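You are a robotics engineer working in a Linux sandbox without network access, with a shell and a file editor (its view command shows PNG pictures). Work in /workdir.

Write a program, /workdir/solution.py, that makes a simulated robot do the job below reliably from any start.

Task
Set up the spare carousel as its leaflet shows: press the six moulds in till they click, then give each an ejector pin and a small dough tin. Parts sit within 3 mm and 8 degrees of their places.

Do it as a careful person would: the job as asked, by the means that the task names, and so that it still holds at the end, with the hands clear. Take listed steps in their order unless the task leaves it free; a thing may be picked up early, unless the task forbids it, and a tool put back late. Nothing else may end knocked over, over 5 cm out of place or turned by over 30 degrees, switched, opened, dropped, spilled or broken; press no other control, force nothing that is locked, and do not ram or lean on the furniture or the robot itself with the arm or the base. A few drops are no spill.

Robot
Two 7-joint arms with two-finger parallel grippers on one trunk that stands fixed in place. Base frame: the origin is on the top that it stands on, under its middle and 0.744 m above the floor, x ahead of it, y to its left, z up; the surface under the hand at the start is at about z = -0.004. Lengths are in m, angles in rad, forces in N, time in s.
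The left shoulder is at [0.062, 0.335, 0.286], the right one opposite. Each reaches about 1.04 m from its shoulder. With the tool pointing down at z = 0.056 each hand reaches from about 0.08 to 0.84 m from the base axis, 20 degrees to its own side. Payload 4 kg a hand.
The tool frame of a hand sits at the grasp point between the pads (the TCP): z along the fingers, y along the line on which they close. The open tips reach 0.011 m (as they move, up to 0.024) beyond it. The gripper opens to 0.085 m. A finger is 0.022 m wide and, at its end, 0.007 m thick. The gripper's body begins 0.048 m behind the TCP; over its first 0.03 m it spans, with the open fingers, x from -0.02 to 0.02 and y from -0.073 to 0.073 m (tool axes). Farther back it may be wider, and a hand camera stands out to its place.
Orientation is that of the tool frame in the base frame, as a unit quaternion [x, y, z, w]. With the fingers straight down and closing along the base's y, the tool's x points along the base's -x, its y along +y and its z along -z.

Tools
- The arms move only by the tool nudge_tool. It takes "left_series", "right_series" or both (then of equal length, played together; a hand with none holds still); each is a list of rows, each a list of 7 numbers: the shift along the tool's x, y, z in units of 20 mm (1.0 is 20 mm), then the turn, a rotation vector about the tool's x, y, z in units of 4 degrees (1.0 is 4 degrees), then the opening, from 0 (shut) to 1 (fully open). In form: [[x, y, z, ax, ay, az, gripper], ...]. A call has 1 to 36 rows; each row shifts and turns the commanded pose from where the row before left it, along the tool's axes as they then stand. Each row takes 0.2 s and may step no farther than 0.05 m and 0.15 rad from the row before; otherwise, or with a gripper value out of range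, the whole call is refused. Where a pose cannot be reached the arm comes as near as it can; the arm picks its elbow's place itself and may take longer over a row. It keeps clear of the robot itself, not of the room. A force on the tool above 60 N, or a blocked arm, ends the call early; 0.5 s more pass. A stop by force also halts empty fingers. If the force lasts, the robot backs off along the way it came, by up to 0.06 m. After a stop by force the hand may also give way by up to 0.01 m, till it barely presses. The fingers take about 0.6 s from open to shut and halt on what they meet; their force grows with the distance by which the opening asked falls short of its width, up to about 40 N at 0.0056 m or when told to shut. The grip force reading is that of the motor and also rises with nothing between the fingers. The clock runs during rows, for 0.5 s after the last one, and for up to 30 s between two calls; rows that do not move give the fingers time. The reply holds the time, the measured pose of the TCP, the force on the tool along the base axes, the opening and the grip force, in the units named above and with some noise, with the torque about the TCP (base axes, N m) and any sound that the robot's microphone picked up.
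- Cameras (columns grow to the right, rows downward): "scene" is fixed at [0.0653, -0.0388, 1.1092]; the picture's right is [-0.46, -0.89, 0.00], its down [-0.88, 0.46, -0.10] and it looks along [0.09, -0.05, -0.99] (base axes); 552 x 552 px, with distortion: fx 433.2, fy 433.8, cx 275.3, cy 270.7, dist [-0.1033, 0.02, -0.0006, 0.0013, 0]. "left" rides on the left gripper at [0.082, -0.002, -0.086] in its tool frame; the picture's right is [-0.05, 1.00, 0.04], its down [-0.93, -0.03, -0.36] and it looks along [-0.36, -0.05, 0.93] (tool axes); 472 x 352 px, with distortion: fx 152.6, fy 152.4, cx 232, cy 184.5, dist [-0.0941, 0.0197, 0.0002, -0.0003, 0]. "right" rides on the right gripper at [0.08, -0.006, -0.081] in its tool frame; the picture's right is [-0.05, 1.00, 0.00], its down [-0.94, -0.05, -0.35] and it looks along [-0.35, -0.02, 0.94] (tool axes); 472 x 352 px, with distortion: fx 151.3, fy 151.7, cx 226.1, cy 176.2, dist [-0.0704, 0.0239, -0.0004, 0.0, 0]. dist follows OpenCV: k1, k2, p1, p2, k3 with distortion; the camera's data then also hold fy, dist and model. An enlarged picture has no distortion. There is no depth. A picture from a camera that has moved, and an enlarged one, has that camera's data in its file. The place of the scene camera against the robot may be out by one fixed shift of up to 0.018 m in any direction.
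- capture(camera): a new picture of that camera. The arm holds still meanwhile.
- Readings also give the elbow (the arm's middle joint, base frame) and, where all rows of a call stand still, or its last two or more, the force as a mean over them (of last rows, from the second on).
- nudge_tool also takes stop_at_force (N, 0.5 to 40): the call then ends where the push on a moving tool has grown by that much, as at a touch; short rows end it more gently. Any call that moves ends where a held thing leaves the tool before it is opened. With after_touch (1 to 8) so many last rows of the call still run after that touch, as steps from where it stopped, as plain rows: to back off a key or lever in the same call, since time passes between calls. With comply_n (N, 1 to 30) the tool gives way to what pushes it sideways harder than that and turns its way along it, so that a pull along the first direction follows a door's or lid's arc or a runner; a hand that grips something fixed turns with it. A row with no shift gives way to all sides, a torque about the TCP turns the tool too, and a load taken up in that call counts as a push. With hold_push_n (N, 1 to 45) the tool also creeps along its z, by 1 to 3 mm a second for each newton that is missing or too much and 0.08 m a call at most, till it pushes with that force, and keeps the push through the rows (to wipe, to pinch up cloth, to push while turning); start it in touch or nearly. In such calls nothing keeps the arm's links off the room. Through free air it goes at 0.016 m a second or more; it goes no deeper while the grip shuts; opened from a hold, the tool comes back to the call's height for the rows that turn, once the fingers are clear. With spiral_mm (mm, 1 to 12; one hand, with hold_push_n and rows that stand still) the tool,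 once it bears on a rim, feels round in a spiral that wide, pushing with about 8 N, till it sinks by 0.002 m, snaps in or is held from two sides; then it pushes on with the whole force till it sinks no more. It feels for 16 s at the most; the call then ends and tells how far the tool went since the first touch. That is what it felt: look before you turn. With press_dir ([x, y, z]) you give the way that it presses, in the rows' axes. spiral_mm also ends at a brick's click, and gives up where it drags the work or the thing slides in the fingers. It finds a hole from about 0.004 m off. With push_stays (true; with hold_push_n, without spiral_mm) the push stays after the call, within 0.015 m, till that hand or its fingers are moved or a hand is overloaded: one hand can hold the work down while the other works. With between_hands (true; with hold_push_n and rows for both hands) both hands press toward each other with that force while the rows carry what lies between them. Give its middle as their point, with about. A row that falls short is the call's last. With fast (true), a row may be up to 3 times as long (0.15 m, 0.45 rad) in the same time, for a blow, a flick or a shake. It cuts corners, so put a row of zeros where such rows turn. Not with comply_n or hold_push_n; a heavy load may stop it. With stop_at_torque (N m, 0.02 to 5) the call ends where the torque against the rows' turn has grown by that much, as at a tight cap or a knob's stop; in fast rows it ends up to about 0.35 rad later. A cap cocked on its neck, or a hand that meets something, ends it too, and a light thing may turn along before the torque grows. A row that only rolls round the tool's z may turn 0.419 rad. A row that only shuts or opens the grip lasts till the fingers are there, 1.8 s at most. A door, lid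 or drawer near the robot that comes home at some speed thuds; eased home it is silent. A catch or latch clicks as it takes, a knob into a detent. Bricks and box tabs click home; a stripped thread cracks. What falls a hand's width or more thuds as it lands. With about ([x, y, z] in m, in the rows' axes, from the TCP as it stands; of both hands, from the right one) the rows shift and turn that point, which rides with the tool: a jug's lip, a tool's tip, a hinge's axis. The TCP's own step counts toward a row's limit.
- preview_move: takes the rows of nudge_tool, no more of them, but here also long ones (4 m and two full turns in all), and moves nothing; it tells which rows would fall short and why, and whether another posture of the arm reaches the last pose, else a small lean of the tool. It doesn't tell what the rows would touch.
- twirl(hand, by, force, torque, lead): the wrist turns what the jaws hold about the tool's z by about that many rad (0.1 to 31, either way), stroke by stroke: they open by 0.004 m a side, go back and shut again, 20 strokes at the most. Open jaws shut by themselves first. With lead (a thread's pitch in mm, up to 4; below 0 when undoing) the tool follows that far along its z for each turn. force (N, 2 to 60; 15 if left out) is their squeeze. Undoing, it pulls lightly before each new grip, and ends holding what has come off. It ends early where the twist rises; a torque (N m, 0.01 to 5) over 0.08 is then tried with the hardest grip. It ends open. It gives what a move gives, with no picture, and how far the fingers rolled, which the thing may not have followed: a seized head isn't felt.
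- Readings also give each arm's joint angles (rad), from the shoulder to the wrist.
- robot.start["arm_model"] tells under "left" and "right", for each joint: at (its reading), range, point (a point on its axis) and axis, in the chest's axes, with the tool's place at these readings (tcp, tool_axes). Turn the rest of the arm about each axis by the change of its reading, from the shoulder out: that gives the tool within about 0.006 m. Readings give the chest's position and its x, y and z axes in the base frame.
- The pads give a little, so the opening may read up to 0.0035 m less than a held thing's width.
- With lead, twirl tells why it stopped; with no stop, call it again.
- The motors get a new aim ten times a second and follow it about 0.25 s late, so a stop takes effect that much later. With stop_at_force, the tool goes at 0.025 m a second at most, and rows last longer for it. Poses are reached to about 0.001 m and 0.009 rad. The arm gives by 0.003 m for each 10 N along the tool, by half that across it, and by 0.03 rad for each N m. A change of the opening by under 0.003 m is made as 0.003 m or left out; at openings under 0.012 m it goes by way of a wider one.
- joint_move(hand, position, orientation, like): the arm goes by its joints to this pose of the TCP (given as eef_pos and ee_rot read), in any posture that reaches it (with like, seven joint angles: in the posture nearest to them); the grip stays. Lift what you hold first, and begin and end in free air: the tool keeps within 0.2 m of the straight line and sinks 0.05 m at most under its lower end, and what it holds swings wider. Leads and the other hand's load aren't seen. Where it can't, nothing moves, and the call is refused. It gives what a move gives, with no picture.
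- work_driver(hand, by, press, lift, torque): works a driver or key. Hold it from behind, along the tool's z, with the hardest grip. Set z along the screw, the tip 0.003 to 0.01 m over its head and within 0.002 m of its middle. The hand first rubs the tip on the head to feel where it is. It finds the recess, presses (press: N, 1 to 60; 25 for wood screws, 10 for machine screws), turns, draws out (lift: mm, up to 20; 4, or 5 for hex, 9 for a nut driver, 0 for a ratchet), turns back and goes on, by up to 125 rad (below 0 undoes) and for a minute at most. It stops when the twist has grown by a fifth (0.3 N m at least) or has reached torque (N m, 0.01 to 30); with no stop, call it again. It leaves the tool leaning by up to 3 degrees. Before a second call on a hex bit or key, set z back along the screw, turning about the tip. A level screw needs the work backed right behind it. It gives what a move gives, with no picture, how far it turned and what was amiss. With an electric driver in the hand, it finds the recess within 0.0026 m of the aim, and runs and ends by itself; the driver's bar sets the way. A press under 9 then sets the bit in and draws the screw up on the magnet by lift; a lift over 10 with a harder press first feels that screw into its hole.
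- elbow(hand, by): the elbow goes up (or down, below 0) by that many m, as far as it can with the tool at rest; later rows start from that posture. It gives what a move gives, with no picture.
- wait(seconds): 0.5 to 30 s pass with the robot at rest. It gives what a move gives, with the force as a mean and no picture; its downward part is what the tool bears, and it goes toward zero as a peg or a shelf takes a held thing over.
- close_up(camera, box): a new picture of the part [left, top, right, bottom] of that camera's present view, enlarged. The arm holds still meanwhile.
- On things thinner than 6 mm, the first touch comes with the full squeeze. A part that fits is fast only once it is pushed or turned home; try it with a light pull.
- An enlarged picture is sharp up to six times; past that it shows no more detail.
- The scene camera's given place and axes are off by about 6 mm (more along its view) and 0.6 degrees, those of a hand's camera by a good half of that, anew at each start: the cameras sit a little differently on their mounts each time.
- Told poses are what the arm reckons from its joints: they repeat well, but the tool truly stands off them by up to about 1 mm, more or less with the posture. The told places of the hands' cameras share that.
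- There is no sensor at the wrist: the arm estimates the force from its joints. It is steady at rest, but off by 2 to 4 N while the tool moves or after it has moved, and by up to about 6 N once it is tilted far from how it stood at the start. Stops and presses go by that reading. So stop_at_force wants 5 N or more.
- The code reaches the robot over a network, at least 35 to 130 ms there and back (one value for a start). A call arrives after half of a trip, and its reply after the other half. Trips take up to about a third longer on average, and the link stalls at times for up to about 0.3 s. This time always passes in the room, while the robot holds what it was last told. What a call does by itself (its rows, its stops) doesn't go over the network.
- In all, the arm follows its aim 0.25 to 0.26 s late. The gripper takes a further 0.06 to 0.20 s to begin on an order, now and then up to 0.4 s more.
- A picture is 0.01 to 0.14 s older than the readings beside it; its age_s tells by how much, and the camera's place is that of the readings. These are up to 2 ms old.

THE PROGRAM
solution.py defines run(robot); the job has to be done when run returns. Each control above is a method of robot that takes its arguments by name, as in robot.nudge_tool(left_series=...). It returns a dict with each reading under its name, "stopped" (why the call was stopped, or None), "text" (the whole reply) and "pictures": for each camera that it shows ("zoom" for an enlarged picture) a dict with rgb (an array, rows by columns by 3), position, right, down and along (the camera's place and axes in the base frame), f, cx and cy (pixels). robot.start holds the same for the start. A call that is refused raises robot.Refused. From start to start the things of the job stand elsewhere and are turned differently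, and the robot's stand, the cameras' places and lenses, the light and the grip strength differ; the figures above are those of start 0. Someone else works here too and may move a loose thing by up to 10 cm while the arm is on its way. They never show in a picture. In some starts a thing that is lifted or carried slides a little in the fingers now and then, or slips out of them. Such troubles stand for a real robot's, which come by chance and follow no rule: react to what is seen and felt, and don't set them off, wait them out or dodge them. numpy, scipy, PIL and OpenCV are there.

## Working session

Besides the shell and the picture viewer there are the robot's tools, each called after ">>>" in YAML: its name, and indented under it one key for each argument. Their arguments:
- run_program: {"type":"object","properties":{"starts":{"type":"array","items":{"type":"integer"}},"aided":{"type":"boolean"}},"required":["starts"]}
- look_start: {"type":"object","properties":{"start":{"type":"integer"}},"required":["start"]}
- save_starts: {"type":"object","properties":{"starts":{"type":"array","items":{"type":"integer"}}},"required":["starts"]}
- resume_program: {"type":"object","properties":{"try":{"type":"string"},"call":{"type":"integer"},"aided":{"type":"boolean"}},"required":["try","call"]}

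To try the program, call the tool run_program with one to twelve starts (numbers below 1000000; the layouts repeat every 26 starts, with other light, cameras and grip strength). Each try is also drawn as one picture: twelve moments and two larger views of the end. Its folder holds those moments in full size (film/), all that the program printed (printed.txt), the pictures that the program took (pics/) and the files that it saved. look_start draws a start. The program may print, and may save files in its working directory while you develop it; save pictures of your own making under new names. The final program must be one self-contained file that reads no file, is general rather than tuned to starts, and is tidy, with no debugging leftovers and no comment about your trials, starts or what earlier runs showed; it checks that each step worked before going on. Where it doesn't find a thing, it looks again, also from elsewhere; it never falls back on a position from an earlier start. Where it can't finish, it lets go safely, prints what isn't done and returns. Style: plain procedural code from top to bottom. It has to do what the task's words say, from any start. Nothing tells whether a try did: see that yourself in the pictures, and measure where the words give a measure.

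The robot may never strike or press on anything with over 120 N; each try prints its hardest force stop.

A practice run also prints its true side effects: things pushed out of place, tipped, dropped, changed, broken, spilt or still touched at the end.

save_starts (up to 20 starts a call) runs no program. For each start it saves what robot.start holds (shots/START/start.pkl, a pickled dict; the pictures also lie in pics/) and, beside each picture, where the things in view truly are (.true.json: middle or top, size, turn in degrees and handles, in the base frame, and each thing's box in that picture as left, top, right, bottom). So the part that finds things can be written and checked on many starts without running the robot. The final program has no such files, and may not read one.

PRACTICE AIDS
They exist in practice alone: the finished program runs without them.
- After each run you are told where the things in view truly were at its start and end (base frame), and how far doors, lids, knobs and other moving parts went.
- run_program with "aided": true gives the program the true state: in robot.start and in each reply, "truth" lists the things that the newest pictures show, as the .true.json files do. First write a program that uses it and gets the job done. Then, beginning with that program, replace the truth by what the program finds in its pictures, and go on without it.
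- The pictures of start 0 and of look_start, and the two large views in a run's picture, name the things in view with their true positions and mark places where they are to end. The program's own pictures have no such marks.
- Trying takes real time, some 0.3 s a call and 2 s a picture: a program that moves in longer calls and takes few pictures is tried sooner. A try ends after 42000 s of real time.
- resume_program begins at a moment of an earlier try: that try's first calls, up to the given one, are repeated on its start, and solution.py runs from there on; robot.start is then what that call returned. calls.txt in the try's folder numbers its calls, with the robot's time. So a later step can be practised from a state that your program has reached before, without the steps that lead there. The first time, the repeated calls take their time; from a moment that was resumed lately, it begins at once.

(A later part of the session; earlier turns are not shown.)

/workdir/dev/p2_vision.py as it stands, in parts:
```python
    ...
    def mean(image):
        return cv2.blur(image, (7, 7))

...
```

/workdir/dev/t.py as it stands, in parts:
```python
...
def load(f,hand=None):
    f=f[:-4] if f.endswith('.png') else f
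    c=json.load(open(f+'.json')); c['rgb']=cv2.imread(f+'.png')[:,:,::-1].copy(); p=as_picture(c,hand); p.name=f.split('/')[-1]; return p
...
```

>>> run_program:
  starts: [247,248,249,250,251,252,253,254,255,256,257,258]

```text
start 247: the program ran to its end; ended at 826 s after 547 calls; force stops 0; side effects: none; picture: runs/034_start247/film.png
truly, at the start (base frame, m): steel ejector pin middle [0.048, -0.16, 0.013], turned 37.0 degrees; small dough tin middle [0.123, -0.483, 0.007], turned 165.0 degrees; steel ejector pin middle [0.423, -0.156, 0.013], turned -79.0 degrees; small dough tin middle [0.095, -0.543, 0.007], turned 163.0 degrees; steel ejector pin middle [0.442, -0.096, 0.013], turned -137.0 degrees; small dough tin middle [0.206, -0.512, 0.007], turned 93.0 degrees; steel ejector pin middle [0.2, -0.144, 0.013], turned 111.0 degrees; small dough tin middle [0.178, -0.608, 0.007], turned -126.0 degrees; steel ejector pin middle [0.491, -0.058, 0.013], turned -31.0 degrees; small dough tin middle [0.278, -0.534, 0.007], turned 45.0 degrees; steel ejector pin middle [0.16, 0.023, 0.013], turned 27.0 degrees; small dough tin middle [0.254, -0.603, 0.007], turned -32.0 degrees; small nylon mould middle [0.34, 0.05, 0.011], turned -83.0 degrees; small nylon mould middle [0.26, 0.069, 0.011], turned -94.0 degrees; small nylon mould middle [0.32, -0.023, 0.011], turned -117.0 degrees; small nylon mould middle [0.414, 0.016, 0.011], turned -146.0 degrees
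truly, at the end (base frame, m): small dough tin middle [0.199, -0.302, 0.064], turned -118.0 degrees; small dough tin middle [0.263, -0.356, 0.064], turned -128.0 degrees; small dough tin middle [0.214, -0.219, 0.064], turned -177.0 degrees; small dough tin middle [0.294, -0.191, 0.064], turned -23.0 degrees; small dough tin middle [0.342, -0.328, 0.064], turned 85.0 degrees; steel ejector pin middle [0.343, -0.328, 0.037], turned -40.0 degrees; small dough tin middle [0.357, -0.245, 0.064], turned 127.0 degrees; small nylon mould middle [0.264, -0.356, 0.049], turned -123.0 degrees; small nylon mould middle [0.294, -0.191, 0.049], turned -114.0 degrees; small nylon mould middle [0.215, -0.219, 0.049], turned -123.0 degrees; small nylon mould middle [0.2, -0.302, 0.049], turned -165.0 degrees; small nylon mould middle [0.358, -0.245, 0.049], turned 24.0 degrees; small nylon mould middle [0.343, -0.328, 0.049], turned -131.0 degrees; steel nozzle middle [0.313, 0.593, 0.023], turned -107.0 degrees; steel nozzle middle [0.373, 0.575, 0.023], turned -107.0 degrees; dark baking tray middle [0.199, -0.554, 0.0], turned -114.0 degrees

start 248: the program ran to its end; ended at 800 s after 523 calls; force stops 0; side effects: none; picture: runs/034_start248/film.png
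truly, at the start (base frame, m): steel ejector pin middle [0.203, 0.06, 0.012], turned 54.0 degrees; small dough tin middle [0.268, -0.209, 0.006], turned -153.0 degrees; steel ejector pin middle [0.453, 0.08, 0.012], turned 38.0 degrees; small dough tin middle [0.262, -0.276, 0.006], turned -104.0 degrees; steel ejector pin middle [0.217, 0.309, 0.012], turned -50.0 degrees; small dough tin middle [0.344, -0.204, 0.006], turned -101.0 degrees; steel ejector pin middle [0.121, 0.241, 0.012], turned 96.0 degrees; small dough tin middle [0.344, -0.288, 0.006], turned -134.0 degrees; steel ejector pin middle [0.345, 0.2, 0.012], turned 101.0 degrees; small dough tin middle [0.415, -0.196, 0.006], turned -1.0 degrees; steel ejector pin middle [0.109, 0.067, 0.012], turned 107.0 degrees; small dough tin middle [0.428, -0.278, 0.006], turned -39.0 degrees; small nylon mould middle [0.187, 0.236, 0.01], turned -76.0 degrees; small nylon mould middle [0.158, -0.024, 0.01], turned 120.0 degrees; small nylon mould middle [0.293, 0.289, 0.01], turned 53.0 degrees; small nylon mould middle [0.427, 0.304, 0.01], turned -163.0 degrees
truly, at the end (base frame, m): steel ejector pin middle [0.266, 0.007, 0.036], turned 53.0 degrees; small dough tin middle [0.409, 0.031, 0.063], turned -103.0 degrees; small dough tin middle [0.331, 0.06, 0.063], turned -92.0 degrees; steel ejector pin middle [0.359, -0.106, 0.036], turned -87.0 degrees; small dough tin middle [0.265, 0.006, 0.063], turned -113.0 degrees; steel ejector pin middle [0.279, -0.076, 0.036], turned 166.0 degrees; small dough tin middle [0.358, -0.106, 0.063], turned -104.0 degrees; steel ejector pin middle [0.41, 0.031, 0.036], turned 88.0 degrees; small dough tin middle [0.279, -0.077, 0.063], turned 49.0 degrees; steel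 ejector pin middle [0.331, 0.06, 0.036], turned 60.0 degrees; small dough tin middle [0.423, -0.053, 0.063], turned -9.0 degrees; small nylon mould middle [0.331, 0.061, 0.048], turned -46.0 degrees; small nylon mould middle [0.266, 0.007, 0.048], turned -76.0 degrees; small nylon mould middle [0.424, -0.052, 0.048], turned 95.0 degrees; small nylon mould middle [0.359, -0.106, 0.048], turned 22.0 degrees; small nylon mould middle [0.279, -0.076, 0.048], turned -173.0 degrees

start 249: the program ran to its end; ended at 999 s after 582 calls; force stops 0; side effects: none; picture: runs/034_start249/film.png
truly, at the start (base frame, m): steel ejector pin middle [0.177, -0.267, 0.012], turned 149.0 degrees; small dough tin middle [0.073, -0.566, 0.005], turned -168.0 degrees; steel ejector pin middle [0.151, -0.316, 0.012], turned -134.0 degrees; small dough tin middle [0.11, -0.626, 0.005], turned -167.0 degrees; steel ejector pin middle [0.45, -0.237, 0.012], turned -102.0 degrees; small dough tin middle [0.197, -0.56, 0.005], turned 174.0 degrees; steel ejector pin middle [0.504, -0.062, 0.012], turned -9.0 degrees; small dough tin middle [0.175, -0.663, 0.005], turned 93.0 degrees; steel ejector pin middle [0.481, 0.035, 0.012], turned -4.0 degrees; small dough tin middle [0.267, -0.539, 0.005], turned -25.0 degrees; steel ejector pin middle [0.129, -0.139, 0.012], turned 39.0 degrees; small dough tin middle [0.247, -0.624, 0.005], turned 91.0 degrees; small nylon mould middle [0.141, -0.056, 0.01], turned 155.0 degrees; small nylon mould middle [0.251, -0.015, 0.01], turned 24.0 degrees; small nylon mould middle [0.583, -0.088, 0.01], turned -105.0 degrees; small nylon mould middle [0.318, -0.06, 0.01], turned -86.0 degrees
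truly, at the end (base frame, m): small dough tin middle [0.23, -0.355, 0.067], turned -115.0 degrees; small dough tin middle [0.385, -0.371, 0.067], turned -96.0 degrees; steel ejector pin middle [0.385, -0.371, 0.038], turned -48.0 degrees; small dough tin middle [0.239, -0.265, 0.067], turned -115.0 degrees; steel ejector pin middle [0.323, -0.228, 0.038], turned -20.0 degrees; small dough tin middle [0.394, -0.282, 0.067], turned -175.0 degrees; steel ejector pin middle [0.395, -0.282, 0.038], turned -41.0 degrees; small dough tin middle [0.303, -0.407, 0.067], turned -19.0 degrees; small dough tin middle [0.321, -0.228, 0.067], turned 171.0 degrees; small nylon mould middle [0.322, -0.229, 0.051], turned 83.0 degrees; small nylon mould middle [0.385, -0.371, 0.051], turned -55.0 degrees; small nylon mould middle [0.23, -0.355, 0.051], turned -177.0 degrees; small nylon mould middle [0.303, -0.408, 0.051], turned -123.0 degrees; small nylon mould middle [0.24, -0.265, 0.051], turned -106.0 degrees; small nylon mould middle [0.395, -0.282, 0.051], turned -117.0 degrees; steel nozzle middle [0.42, 0.518, 0.022], turned -93.0 degrees

start 250: the program ran to its end; ended at 616 s after 446 calls; force stops 0; side effects: none; picture: runs/034_start250/film.png
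truly, at the start (base frame, m): steel ejector pin middle [0.299, -0.464, 0.014], turned -36.0 degrees; small dough tin middle [0.01, -0.953, 0.008], turned 118.0 degrees; steel ejector pin middle [0.368, -0.459, 0.014], turned 90.0 degrees; small dough tin middle [0.048, -1.037, 0.008], turned -52.0 degrees; steel ejector pin middle [0.031, -0.567, 0.014], turned 167.0 degrees; small dough tin middle [0.11, -0.9, 0.008], turned 168.0 degrees; steel ejector pin middle [0.104, -0.59, 0.014], turned 79.0 degrees; small dough tin middle [0.141, -0.999, 0.008], turned 116.0 degrees; steel ejector pin middle [0.405, -0.284, 0.014], turned 7.0 degrees; small dough tin middle [0.193, -0.908, 0.008], turned 128.0 degrees; steel ejector pin middle [0.047, -0.498, 0.014], turned -117.0 degrees; small dough tin middle [0.213, -0.979, 0.008], turned -165.0 degrees; small nylon mould middle [0.214, -0.435, 0.012], turned -8.0 degrees; small nylon mould middle [0.128, -0.428, 0.012], turned 58.0 degrees; small nylon mould middle [-0.085, -0.349, 0.012], turned -159.0 degrees; small nylon mould middle [0.262, -0.372, 0.012], turned -110.0 degrees
truly, at the end (base frame, m): steel ejector pin middle [0.221, -0.631, 0.036], turned -59.0 degrees; small dough tin middle [0.147, -0.659, 0.062], turned 127.0 degrees; steel ejector pin middle [0.283, -0.679, 0.036], turned 36.0 degrees; small dough tin middle [0.199, -0.786, 0.062], turned -32.0 degrees; small dough tin middle [0.136, -0.738, 0.062], turned 177.0 degrees; small dough tin middle [0.283, -0.679, 0.062], turned 136.0 degrees; steel ejector pin middle [0.136, -0.738, 0.036], turned -24.0 degrees; small dough tin middle [0.221, -0.629, 0.062], turned 147.0 degrees; small dough tin middle [0.272, -0.757, 0.062], turned -136.0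 degrees; small nylon mould middle [0.221, -0.63, 0.048], turned -31.0 degrees; small nylon mould middle [0.283, -0.679, 0.048], turned 30.0 degrees; small nylon mould middle [0.136, -0.738, 0.048], turned -62.0 degrees; small nylon mould middle [0.272, -0.758, 0.048], turned -150.0 degrees; small nylon mould middle [0.198, -0.787, 0.048], turned -89.0 degrees; small nylon mould middle [0.147, -0.66, 0.048], turned -158.0 degrees; steel nozzle middle [0.298, 0.179, 0.025], turned -122.0 degrees

start 251: the program ran to its end; ended at 726 s after 498 calls; force stops 0; side effects: none; picture: runs/034_start251/film.png
truly, at the start (base frame, m): steel ejector pin middle [0.129, 0.124, 0.01], turned 150.0 degrees; small dough tin middle [0.276, -0.24, 0.004], turned -82.0 degrees; steel ejector pin middle [0.143, -0.202, 0.01], turned -161.0 degrees; small dough tin middle [0.285, -0.324, 0.004], turned 143.0 degrees; steel ejector pin middle [0.433, 0.195, 0.01], turned -44.0 degrees; small dough tin middle [0.368, -0.234, 0.004], turned -169.0 degrees; steel ejector pin middle [0.209, -0.052, 0.01], turned -67.0 degrees; small dough tin middle [0.381, -0.323, 0.004], turned 59.0 degrees; steel ejector pin middle [0.275, 0.177, 0.01], turned 76.0 degrees; small dough tin middle [0.449, -0.203, 0.004], turned -55.0 degrees; steel ejector pin middle [0.355, 0.295, 0.01], turned 156.0 degrees; small dough tin middle [0.472, -0.285, 0.004], turned -174.0 degrees; small nylon mould middle [0.162, 0.167, 0.008], turned -90.0 degrees; small nylon mould middle [0.103, 0.225, 0.008], turned 50.0 degrees; small nylon mould middle [0.13, -0.044, 0.008], turned -97.0 degrees; small nylon mould middle [0.254, 0.254, 0.008], turned -153.0 degrees
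truly, at the end (base frame, m): steel ejector pin middle [0.411, -0.016, 0.033], turned 119.0 degrees; small dough tin middle [0.278, -0.111, 0.059], turned -31.0 degrees; steel ejector pin middle [0.353, -0.144, 0.033], turned -62.0 degrees; small dough tin middle [0.418, -0.097, 0.059], turned 89.0 degrees; steel ejector pin middle [0.42, -0.097, 0.033], turned 32.0 degrees; small dough tin middle [0.411, -0.017, 0.059], turned 37.0 degrees; steel ejector pin middle [0.272, -0.029, 0.033], turned 155.0 degrees; small dough tin middle [0.352, -0.145, 0.059], turned -84.0 degrees; small nylon mould middle [0.353, -0.144, 0.044], turned -131.0 degrees; small nylon mould middle [0.271, -0.029, 0.044], turned 140.0 degrees; small nylon mould middle [0.279, -0.11, 0.044], turned -80.0 degrees; small nylon mould middle [0.338, 0.018, 0.044], turned 174.0 degrees; small nylon mould middle [0.412, -0.016, 0.044], turned -124.0 degrees; small nylon mould middle [0.419, -0.097, 0.044], turned 71.0 degrees; push bar middle [0.191, 0.659, 0.013], turned -137.0 degrees; bar rest middle [0.191, 0.659, -0.001], turned -137.0 degrees

start 252: the program ran to its end; ended at 923 s after 567 calls; force stops 0; side effects: none; picture: runs/034_start252/film.png
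truly, at the start (base frame, m): steel ejector pin middle [0.108, -0.003, 0.009], turned -154.0 degrees; small dough tin middle [0.201, -0.404, 0.003], turned 118.0 degrees; steel ejector pin middle [0.175, -0.186, 0.009], turned -7.0 degrees; small dough tin middle [0.245, -0.482, 0.003], turned 44.0 degrees; steel ejector pin middle [0.576, -0.012, 0.009], turned 150.0 degrees; small dough tin middle [0.325, -0.368, 0.003], turned -66.0 degrees; steel ejector pin middle [0.142, -0.139, 0.009], turned 135.0 degrees; small dough tin middle [0.308, -0.45, 0.003], turned 127.0 degrees; steel ejector pin middle [0.456, -0.164, 0.009], turned -175.0 degrees; small dough tin middle [0.407, -0.366, 0.003], turned -15.0 degrees; steel ejector pin middle [0.521, 0.152, 0.009], turned -12.0 degrees; small dough tin middle [0.422, -0.446, 0.003], turned -126.0 degrees; small nylon mould middle [0.229, 0.054, 0.007], turned -71.0 degrees; small nylon mould middle [0.161, 0.189, 0.007], turned 6.0 degrees; small nylon mould middle [0.322, 0.028, 0.007], turned -113.0 degrees; small nylon mould middle [0.352, 0.134, 0.007], turned 163.0 degrees
truly, at the end (base frame, m): small dough tin middle [0.251, -0.24, 0.058], turned 179.0 degrees; small dough tin middle [0.331, -0.126, 0.058], turned 123.0 degrees; small dough tin middle [0.258, -0.16, 0.058], turned 23.0 degrees; small dough tin middle [0.316, -0.286, 0.058], turned 167.0 degrees; small dough tin middle [0.397, -0.172, 0.058], turned 75.0 degrees; steel ejector pin middle [0.331, -0.126, 0.032], turned -97.0 degrees; small dough tin middle [0.39, -0.252, 0.058], turned -66.0 degrees; small nylon mould middle [0.331, -0.126, 0.043], turned -110.0 degrees; small nylon mould middle [0.251, -0.24, 0.043], turned 27.0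 degrees; small nylon mould middle [0.317, -0.286, 0.043], turned -153.0 degrees; small nylon mould middle [0.397, -0.172, 0.043], turned 133.0 degrees; small nylon mould middle [0.39, -0.252, 0.043], turned -117.0 degrees; small nylon mould middle [0.258, -0.16, 0.043], turned 94.0 degrees; steel nozzle middle [0.338, 0.648, 0.02], turned -86.0 degrees; push bar middle [0.304, 0.49, 0.011], turned -78.0 degrees

start 253: the program ran to its end; ended at 650 s after 469 calls; force stops 0; side effects: none; picture: runs/034_start253/film.png
truly, at the start (base frame, m): steel ejector pin middle [0.29, -0.511, 0.012], turned -30.0 degrees; small dough tin middle [0.204, -0.798, 0.007], turned 43.0 degrees; steel ejector pin middle [0.085, -0.478, 0.012], turned -75.0 degrees; small dough tin middle [0.206, -0.89, 0.007], turned 26.0 degrees; steel ejector pin middle [0.302, -0.24, 0.012], turned 69.0 degrees; small dough tin middle [0.324, -0.795, 0.007], turned -3.0 degrees; steel ejector pin middle [0.473, -0.518, 0.012], turned 135.0 degrees; small dough tin middle [0.291, -0.861, 0.007], turned -44.0 degrees; steel ejector pin middle [0.247, -0.675, 0.012], turned -65.0 degrees; small dough tin middle [0.385, -0.778, 0.007], turned -27.0 degrees; steel ejector pin middle [0.443, -0.348, 0.012], turned 58.0 degrees; small dough tin middle [0.382, -0.889, 0.007], turned 162.0 degrees; small nylon mould middle [0.182, -0.613, 0.011], turned -60.0 degrees; small nylon mould middle [0.173, -0.41, 0.011], turned -74.0 degrees; small nylon mould middle [0.566, -0.323, 0.011], turned -22.0 degrees; small nylon mould middle [0.367, -0.354, 0.011], turned -81.0 degrees
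truly, at the end (base frame, m): steel ejector pin middle [0.308, -0.59, 0.036], turned -43.0 degrees; small dough tin middle [0.316, -0.672, 0.062], turned 62.0 degrees; small dough tin middle [0.307, -0.59, 0.062], turned 55.0 degrees; steel ejector pin middle [0.392, -0.704, 0.036], turned 6.0 degrees; small dough tin middle [0.391, -0.703, 0.062], turned -53.0 degrees; steel ejector pin middle [0.457, -0.656, 0.036], turned 41.0 degrees; small dough tin middle [0.447, -0.574, 0.062], turned -5.0 degrees; small dough tin middle [0.373, -0.542, 0.062], turned 14.0 degrees; steel ejector pin middle [0.373, -0.542, 0.036], turned 8.0 degrees; small dough tin middle [0.457, -0.655, 0.062], turned -178.0 degrees; small nylon mould middle [0.392, -0.704, 0.047], turned -32.0 degrees; small nylon mould middle [0.457, -0.655, 0.047], turned -60.0 degrees; small nylon mould middle [0.373, -0.542, 0.047], turned -113.0 degrees; small nylon mould middle [0.317, -0.672, 0.047], turned -139.0 degrees; small nylon mould middle [0.448, -0.574, 0.047], turned -137.0 degrees; small nylon mould middle [0.307, -0.59, 0.047], turned -16.0 degrees

start 254: the program ran to its end; ended at 915 s after 546 calls; force stops 0; side effects: none; picture: runs/034_start254/film.png
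truly, at the start (base frame, m): steel ejector pin middle [0.091, -0.058, 0.016], turned 122.0 degrees; small dough tin middle [0.24, -0.266, 0.008], turned 48.0 degrees; steel ejector pin middle [0.129, 0.162, 0.016], turned -173.0 degrees; small dough tin middle [0.25, -0.368, 0.008], turned -159.0 degrees; steel ejector pin middle [0.172, -0.11, 0.016], turned -21.0 degrees; small dough tin middle [0.334, -0.282, 0.008], turned -146.0 degrees; steel ejector pin middle [0.581, 0.233, 0.016], turned -173.0 degrees; small dough tin middle [0.317, -0.353, 0.008], turned 6.0 degrees; steel ejector pin middle [0.224, 0.082, 0.016], turned -19.0 degrees; small dough tin middle [0.401, -0.268, 0.008], turned 53.0 degrees; steel ejector pin middle [0.082, 0.146, 0.016], turned 74.0 degrees; small dough tin middle [0.427, -0.333, 0.008], turned 31.0 degrees; small nylon mould middle [0.138, 0.077, 0.014], turned -57.0 degrees; small nylon mould middle [0.298, 0.31, 0.014], turned 179.0 degrees; small nylon mould middle [0.34, 0.191, 0.014], turned -143.0 degrees; small nylon mould middle [0.374, 0.294, 0.014], turned -109.0 degrees
truly, at the end (base frame, m): small dough tin middle [0.413, -0.022, 0.071], turned 69.0 degrees; steel ejector pin middle [0.311, -0.142, 0.041], turned -166.0 degrees; small dough tin middle [0.397, -0.111, 0.071], turned -139.0 degrees; small dough tin middle [0.344, 0.037, 0.071], turned -66.0 degrees; small dough tin middle [0.311, -0.142, 0.071], turned -25.0 degrees; small dough tin middle [0.242, -0.083, 0.071], turned 39.0 degrees; steel ejector pin middle [0.344, 0.036, 0.041], turned 96.0 degrees; small dough tin middle [0.258, 0.006, 0.071], turned 40.0 degrees; small nylon mould middle [0.242, -0.084, 0.054], turned -87.0 degrees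; small nylon mould middle [0.413, -0.022, 0.054], turned 149.0 degrees; small nylon mould middle [0.397, -0.112, 0.054], turned -173.0 degrees; small nylon mould middle [0.312, -0.143, 0.054], turned -104.0 degrees; small nylon mould middle [0.344, 0.036, 0.054], turned -99.0 degrees; small nylon mould middle [0.258, 0.006, 0.054], turned -174.0 degrees; white piston middle [0.288, 0.504, 0.045], turned -152.0 degrees; red knob middle [0.264, 0.447, 0.006], turned -136.0 degrees

start 255: the program ran to its end; ended at 755 s after 502 calls; force stops 0; side effects: none; picture: runs/034_start255/film.png
truly, at the start (base frame, m): steel ejector pin middle [0.25, -0.145, 0.016], turned -147.0 degrees; small dough tin middle [0.306, -0.693, 0.009], turned 12.0 degrees; steel ejector pin middle [0.333, -0.384, 0.016], turned -123.0 degrees; small dough tin middle [0.313, -0.769, 0.009], turned 101.0 degrees; steel ejector pin middle [0.16, -0.197, 0.016], turned 63.0 degrees; small dough tin middle [0.387, -0.669, 0.009], turned -27.0 degrees; steel ejector pin middle [0.605, -0.558, 0.016], turned -69.0 degrees; small dough tin middle [0.395, -0.775, 0.009], turned 83.0 degrees; steel ejector pin middle [0.51, -0.227, 0.016], turned 20.0 degrees; small dough tin middle [0.487, -0.675, 0.009], turned -110.0 degrees; steel ejector pin middle [0.365, -0.252, 0.016], turned 180.0 degrees; small dough tin middle [0.492, -0.766, 0.009], turned 20.0 degrees; small nylon mould middle [0.294, -0.261, 0.014], turned -60.0 degrees; small nylon mould middle [0.341, -0.176, 0.014], turned -55.0 degrees; small nylon mould middle [0.254, -0.553, 0.014], turned 115.0 degrees; small nylon mould middle [0.431, -0.16, 0.014], turned -73.0 degrees
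truly, at the end (base frame, m): small dough tin middle [0.418, -0.395, 0.07], turned 63.0 degrees; small dough tin middle [0.524, -0.506, 0.069], turned 135.0 degrees; small dough tin middle [0.504, -0.421, 0.069], turned 14.0 degrees; small dough tin middle [0.355, -0.456, 0.069], turned 112.0 degrees; steel ejector pin middle [0.462, -0.567, 0.041], turned -122.0 degrees; small dough tin middle [0.46, -0.567, 0.069], turned -100.0 degrees; small dough tin middle [0.375, -0.542, 0.069], turned 40.0 degrees; small nylon mould middle [0.376, -0.542, 0.053], turned -119.0 degrees; small nylon mould middle [0.505, -0.42, 0.053], turned -99.0 degrees; small nylon mould middle [0.461, -0.567, 0.053], turned 132.0 degrees; small nylon mould middle [0.525, -0.506, 0.053], turned -112.0 degrees; small nylon mould middle [0.356, -0.456, 0.053], turned -90.0 degrees; small nylon mould middle [0.42, -0.395, 0.053], turned -135.0 degrees; steel nozzle middle [0.324, 0.414, 0.023], turned -69.0 degrees; steel nozzle middle [0.271, 0.394, 0.023], turned -69.0 degrees; steel nozzle middle [0.217, 0.373, 0.023], turned -69.0 degrees

start 256: the program ran to its end; ended at 759 s after 520 calls; force stops 0; side effects: none; picture: runs/034_start256/film.png
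truly, at the start (base frame, m): steel ejector pin middle [0.162, -0.229, 0.013], turned -52.0 degrees; small dough tin middle [0.262, -0.385, 0.006], turned 6.0 degrees; steel ejector pin middle [0.242, -0.053, 0.013], turned -66.0 degrees; small dough tin middle [0.273, -0.475, 0.006], turned 20.0 degrees; steel ejector pin middle [0.32, 0.245, 0.013], turned 143.0 degrees; small dough tin middle [0.336, -0.372, 0.006], turned -149.0 degrees; steel ejector pin middle [0.149, 0.033, 0.013], turned -120.0 degrees; small dough tin middle [0.346, -0.467, 0.006], turned 156.0 degrees; steel ejector pin middle [0.407, 0.14, 0.013], turned 126.0 degrees; small dough tin middle [0.438, -0.341, 0.006], turned 61.0 degrees; steel ejector pin middle [0.434, 0.241, 0.013], turned -83.0 degrees; small dough tin middle [0.425, -0.438, 0.006], turned 178.0 degrees; small nylon mould middle [0.227, 0.159, 0.011], turned 124.0 degrees; small nylon mould middle [0.108, 0.127, 0.011], turned -95.0 degrees; small nylon mould middle [0.348, 0.108, 0.011], turned 4.0 degrees; small nylon mould middle [0.167, -0.108, 0.011], turned 88.0 degrees
truly, at the end (base frame, m): small dough tin middle [0.287, -0.105, 0.068], turned 17.0 degrees; small dough tin middle [0.443, -0.087, 0.068], turned 81.0 degrees; steel ejector pin middle [0.382, -0.232, 0.039], turned 104.0 degrees; small dough tin middle [0.382, -0.232, 0.068], turned -170.0 degrees; small dough tin middle [0.454, -0.178, 0.068], turned -155.0 degrees; small dough tin middle [0.36, -0.051, 0.068], turned 52.0 degrees; steel ejector pin middle [0.298, -0.196, 0.039], turned -121.0 degrees; small dough tin middle [0.298, -0.196, 0.068], turned -132.0 degrees; small nylon mould middle [0.455, -0.177, 0.052], turned 74.0 degrees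; small nylon mould middle [0.444, -0.087, 0.052], turned -135.0 degrees; small nylon mould middle [0.298, -0.196, 0.052], turned -26.0 degrees; small nylon mould middle [0.287, -0.106, 0.052], turned 65.0 degrees; small nylon mould middle [0.382, -0.232, 0.052], turned -27.0 degrees; small nylon mould middle [0.36, -0.051, 0.052], turned 54.0 degrees; steel nozzle middle [0.216, 0.691, 0.02], turned -66.0 degrees; push bar middle [0.161, 0.494, 0.012], turned -137.0 degrees

start 257: the program ran to its end; ended at 846 s after 546 calls; force stops 0; side effects: none; picture: runs/034_start257/film.png
truly, at the start (base frame, m): steel ejector pin middle [0.084, 0.14, 0.013], turned -153.0 degrees; small dough tin middle [0.238, -0.303, 0.006], turned 92.0 degrees; steel ejector pin middle [0.181, 0.164, 0.013], turned 28.0 degrees; small dough tin middle [0.24, -0.382, 0.006], turned -132.0 degrees; steel ejector pin middle [0.137, 0.078, 0.013], turned 121.0 degrees; small dough tin middle [0.303, -0.307, 0.006], turned 132.0 degrees; steel ejector pin middle [0.404, 0.217, 0.013], turned -58.0 degrees; small dough tin middle [0.318, -0.396, 0.006], turned -175.0 degrees; steel ejector pin middle [0.455, -0.062, 0.013], turned -131.0 degrees; small dough tin middle [0.401, -0.273, 0.006], turned 107.0 degrees; steel ejector pin middle [0.47, -0.148, 0.013], turned -175.0 degrees; small dough tin middle [0.399, -0.357, 0.006], turned 109.0 degrees; small nylon mould middle [0.159, -0.159, 0.011], turned -60.0 degrees; small nylon mould middle [0.243, 0.174, 0.011], turned 86.0 degrees; small nylon mould middle [0.318, 0.142, 0.011], turned -63.0 degrees; small nylon mould middle [0.323, 0.224, 0.011], turned -95.0 degrees
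truly, at the end (base frame, m): steel ejector pin middle [0.339, -0.046, 0.036], turned 136.0 degrees; small dough tin middle [0.41, -0.092, 0.064], turned 111.0 degrees; steel ejector pin middle [0.265, -0.085, 0.036], turned 22.0 degrees; small dough tin middle [0.406, -0.176, 0.064], turned -112.0 degrees; steel ejector pin middle [0.406, -0.176, 0.036], turned 130.0 degrees; small dough tin middle [0.34, -0.047, 0.064], turned -137.0 degrees; steel ejector pin middle [0.331, -0.215, 0.036], turned -98.0 degrees; small dough tin middle [0.264, -0.085, 0.064], turned -115.0 degrees; small dough tin middle [0.26, -0.17, 0.064], turned -153.0 degrees; small dough tin middle [0.331, -0.214, 0.064], turned 149.0 degrees; small nylon mould middle [0.261, -0.169, 0.048], turned -88.0 degrees; small nylon mould middle [0.339, -0.047, 0.048], turned 103.0 degrees; small nylon mould middle [0.331, -0.215, 0.048], turned -104.0 degrees; small nylon mould middle [0.265, -0.085, 0.048], turned -106.0 degrees; small nylon mould middle [0.406, -0.176, 0.048], turned -107.0 degrees; small nylon mould middle [0.41, -0.092, 0.048], turned -37.0 degrees

start 258: the program ran to its end; ended at 748 s after 501 calls; force stops 0; side effects: none; picture: runs/034_start258/film.png
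truly, at the start (base frame, m): steel ejector pin middle [0.272, 0.288, 0.015], turned 135.0 degrees; small dough tin middle [0.205, -0.228, 0.009], turned -90.0 degrees; steel ejector pin middle [0.119, 0.071, 0.015], turned -64.0 degrees; small dough tin middle [0.23, -0.309, 0.009], turned -105.0 degrees; steel ejector pin middle [0.082, -0.047, 0.015], turned 66.0 degrees; small dough tin middle [0.287, -0.228, 0.009], turned -144.0 degrees; steel ejector pin middle [0.18, -0.03, 0.015], turned 158.0 degrees; small dough tin middle [0.302, -0.321, 0.009], turned -89.0 degrees; steel ejector pin middle [0.261, 0.171, 0.015], turned 93.0 degrees; small dough tin middle [0.387, -0.23, 0.009], turned -170.0 degrees; steel ejector pin middle [0.478, -0.052, 0.015], turned -17.0 degrees; small dough tin middle [0.389, -0.326, 0.009], turned 129.0 degrees; small nylon mould middle [0.144, -0.128, 0.013], turned -138.0 degrees; small nylon mould middle [0.196, 0.25, 0.013], turned 86.0 degrees; small nylon mould middle [0.04, 0.161, 0.013], turned 77.0 degrees; small nylon mould middle [0.432, 0.271, 0.013], turned 94.0 degrees
truly, at the end (base frame, m): steel ejector pin middle [0.239, -0.03, 0.039], turned 112.0 degrees; small dough tin middle [0.339, -0.14, 0.067], turned -71.0 degrees; steel ejector pin middle [0.257, -0.114, 0.039], turned -98.0 degrees; small dough tin middle [0.402, -0.082, 0.067], turned -75.0 degrees; small dough tin middle [0.384, 0.001, 0.067], turned -45.0 degrees; small dough tin middle [0.302, 0.027, 0.067], turned -30.0 degrees; steel ejector pin middle [0.303, 0.028, 0.039], turned 86.0 degrees; small dough tin middle [0.257, -0.115, 0.067], turned -109.0 degrees; small dough tin middle [0.239, -0.031, 0.067], turned -171.0 degrees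; small nylon mould middle [0.339, -0.14, 0.051], turned -178.0 degrees; small nylon mould middle [0.384, 0.002, 0.051], turned 76.0 degrees; small nylon mould middle [0.403, -0.082, 0.051], turned -51.0 degrees; small nylon mould middle [0.302, 0.028, 0.051], turned 83.0 degrees; small nylon mould middle [0.257, -0.114, 0.051], turned -112.0 degrees; small nylon mould middle [0.239, -0.03, 0.051], turned -31.0 degrees; push bar middle [0.061, 0.556, 0.016], turned -126.0 degrees
```

```bash
cd /workdir/runs && for d in 034_*; do echo "== $d: $(cat $d/printed.txt | head -5)"; done; ls 034_start251 034_start251/film; ls 034_start251/pics | tail -8; tail -20 034_start251/calls.txt | cut -c1-200
```

```text
== 034_start247: 
== 034_start248: 
== 034_start249: 
== 034_start250: 
== 034_start251: 
== 034_start252: 
== 034_start253: 
== 034_start254: 
== 034_start255: 
== 034_start256: 
== 034_start257: 
== 034_start258: 
034_start251:
calls.txt
film
film.png
pics
printed.txt
solution.py

034_start251/film:
00_0s.png
01_32s.png
02_62s.png
03_99s.png
04_133s.png
05_169s.png
06_233s.png
07_291s.png
08_365s.png
09_452s.png
10_595s.png
11_726s.png
525_zoom.json
525_zoom.png
528_zoom.json
528_zoom.png
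534_zoom.json
534_zoom.png
541_zoom.json
541_zoom.png
479 697.2 s close_up
480 698.9 s nudge_tool
481 700.5 s nudge_tool
482 700.6 s close_up
483 701.7 s nudge_tool
484 703.3 s nudge_tool
485 704.5 s nudge_tool
486 706.5 s nudge_tool
487 710.4 s joint_move
488 710.5 s close_up
489 711.9 s nudge_tool
490 712.9 s nudge_tool
491 715.2 s nudge_tool
492 716.4 s nudge_tool
493 717.6 s nudge_tool
494 718.8 s nudge_tool
495 718.9 s close_up
496 721.5 s joint_move
497 724.0 s joint_move
498 726.4 s joint_move
```

View /workdir/runs/034_start251/film.png

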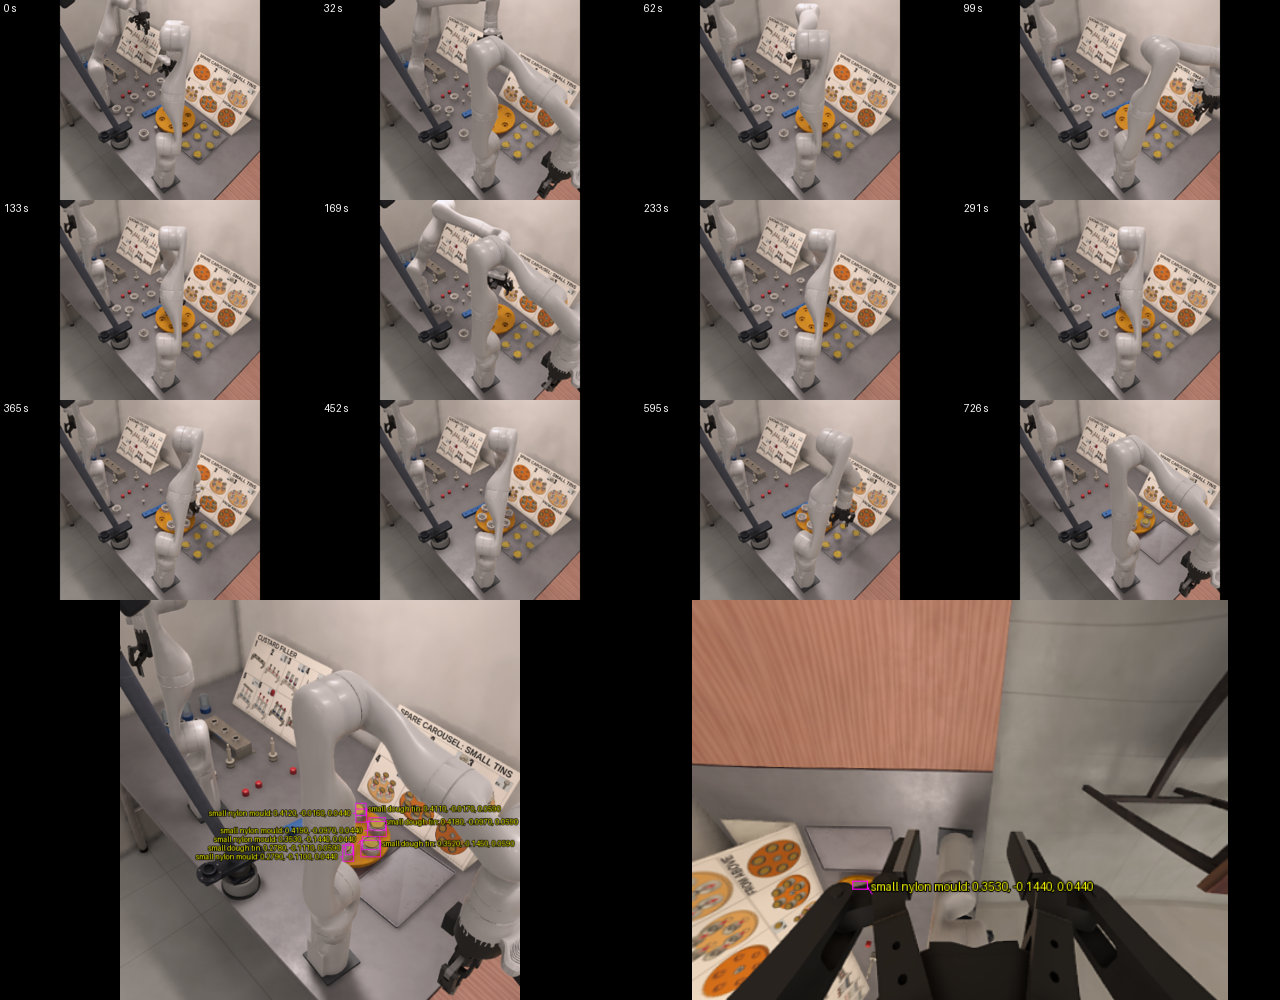

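```bash
cd /workdir && cat runs/034_start251/pics/541_zoom.json; python3 - <<'E'
import glob, json, numpy as np
from PIL import Image, ImageDraw
fs=sorted(glob.glob('runs/034_start251/pics/*_zoom.png'))[-24:]
W,H=320,240
im=Image.new('RGB',(W*4,H*6))
for i,f in enumerate(fs):
    p=Image.open(f).convert('RGB').resize((W,H)); ImageDraw.Draw(p).text((3,3),f.split('/')[-1],fill=(255,0,0)); im.paste(p,(i%4*W,i//4*H))
im.save('dev/v/m251.png')
E
```

```text
{"position": [0.4204, -0.0964, 0.2646], "right": [0.5316, -0.8464, 0.0326], "down": [-0.7362, -0.4427, 0.512], "along": [-0.4189, -0.2961, -0.8584], "f": 934.6, "cx": 249.1, "cy": 324.4, "age_s": 0.086}
```

View /workdir/dev/v/m251.png

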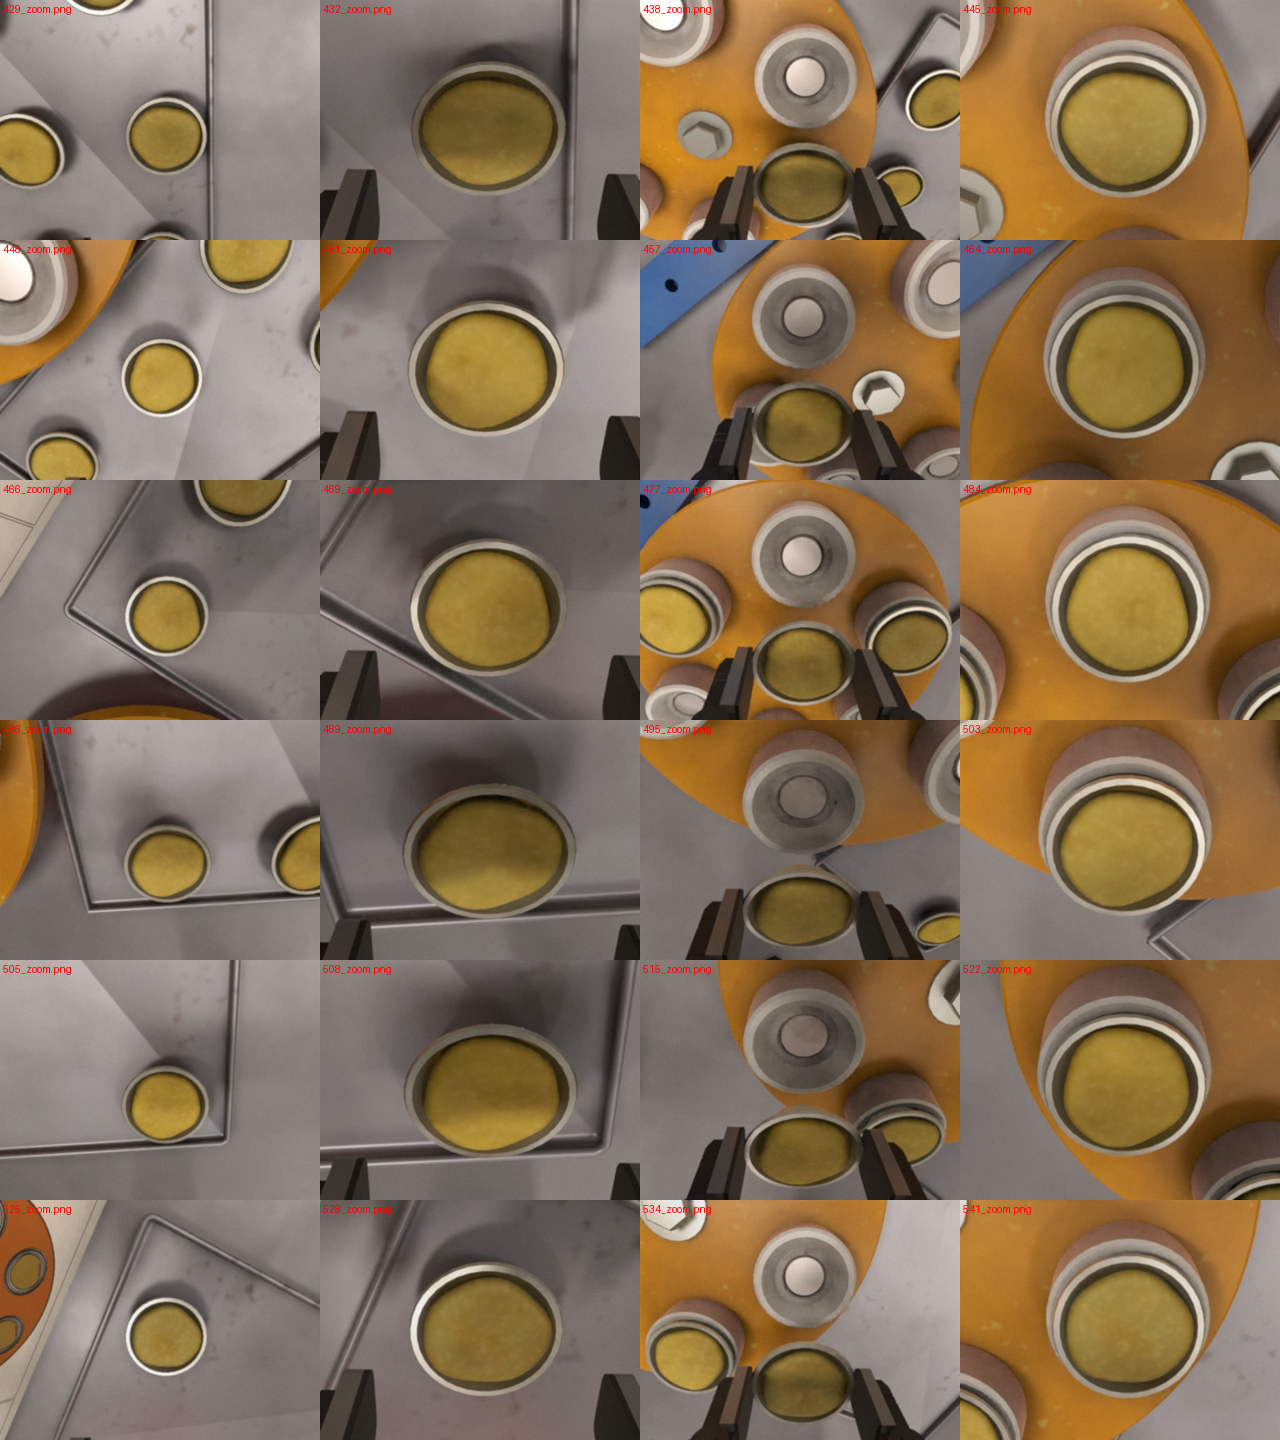

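```bash
cd /workdir && cat > dev/verify34.py <<'E'
import glob, json, numpy as np, cv2
from PIL import Image, ImageDraw
M={247:([(.264,-.356),(.294,-.191),(.215,-.219),(.2,-.302),(.358,-.245),(.343,-.328)],.049),
248:([(.331,.061),(.266,.007),(.424,-.052),(.359,-.106),(.279,-.076),(.41,.031)],.048),
249:([(.322,-.229),(.385,-.371),(.23,-.355),(.303,-.408),(.24,-.265),(.395,-.282)],.051),
250:([(.221,-.63),(.283,-.679),(.136,-.738),(.272,-.758),(.198,-.787),(.147,-.66)],.048),
251:([(.353,-.144),(.271,-.029),(.279,-.11),(.338,.018),(.412,-.016),(.419,-.097)],.044),
252:([(.331,-.126),(.251,-.24),(.317,-.286),(.397,-.172),(.39,-.252),(.258,-.16)],.043),
253:([(.392,-.704),(.457,-.655),(.373,-.542),(.317,-.672),(.448,-.574),(.307,-.59)],.047),
254:([(.242,-.084),(.413,-.022),(.397,-.112),(.312,-.143),(.344,.036),(.258,.006)],.054),
255:([(.376,-.542),(.505,-.42),(.461,-.567),(.525,-.506),(.356,-.456),(.42,-.395)],.053),
256:([(.455,-.177),(.444,-.087),(.298,-.196),(.287,-.106),(.382,-.232),(.36,-.051)],.052),
257:([(.261,-.169),(.339,-.047),(.331,-.215),(.265,-.085),(.406,-.176),(.41,-.092)],.048),
258:([(.339,-.14),(.384,.002),(.403,-.082),(.302,.028),(.257,-.114),(.239,-.03)],.051)}
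S=110
im=Image.new('RGB',(S*12,S*12))
for r,(st,(seats,z)) in enumerate(M.items()):
    fs=sorted(glob.glob(f'runs/034_start{st}/pics/*_zoom.json'))
    for c,(x,y) in enumerate(seats):
        crops=[]
        for f in fs:
            d=json.load(open(f)); A=np.c_[d['right'],d['down'],d['along']]
            o=np.linspace(-.036,.036,S); gx,gy=np.meshgrid(o,o)
            P=np.stack([gx+x,gy+y,0*gx+z+.015],-1)-d['position']; L=P@A
            if L[...,2].min()<.03 or np.linalg.norm(P[S//2,S//2])>.42: continue
            px=(L[...,:2]/L[...,2:]*d['f']+[d['cx'],d['cy']]).astype(np.float32)
            rgb=np.array(Image.open(f[:-4]+'png').convert('RGB'))
            inner=px[15:-15,15:-15]
            if not ((inner>0)&(inner<rgb.shape[1::-1])).all(): continue
            cr=cv2.remap(rgb,px,None,cv2.INTER_LINEAR); m=np.median(cr[40:70,40:70],(0,1))
            crops.append((f.split('/')[-1][:3],cr,m[2]<.33*(m[0]+m[1]),m.mean()))
        pin=[k for k in crops if not k[2] and k[3]>55][-1]; tin=[k for k in crops if k[2]][-1]
        for j,k in enumerate((pin,tin)):
            p=Image.fromarray(k[1]); ImageDraw.Draw(p).text((2,2),f'{st} {k[0]}',fill=(0,0,255)); im.paste(p,((c+6*j)*S,r*S))
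im.save('dev/v/v34.png')
E
python3 dev/verify34.py; for d in runs/034_*; do echo "$d waits: $(grep -c wait $d/calls.txt) $(grep wait $d/calls.txt | tr '\n' ';') other: $(grep -v -E ' s (close_up|nudge_tool|joint_move|capture|wait)$' $d/calls.txt | cut -c1-140| head -8 | tr '\n' ';')"; done
```

```text
runs/034_start247 waits: 2 142 211.5 s wait;409 589.6 s wait; other: 
runs/034_start248 waits: 1 458 695.2 s wait; other: 
runs/034_start249 waits: 2 310 452.1 s wait;431 761.9 s wait; other: 
runs/034_start250 waits: 0  other: 
runs/034_start251 waits: 0  other: 
runs/034_start252 waits: 0  other: 
runs/034_start253 waits: 0  other: 
runs/034_start254 waits: 0  other: 
runs/034_start255 waits: 1 274 376.0 s wait; other: 
runs/034_start256 waits: 0  other: 
runs/034_start257 waits: 1 341 491.1 s wait; other: 
runs/034_start258 waits: 0  other: 
```

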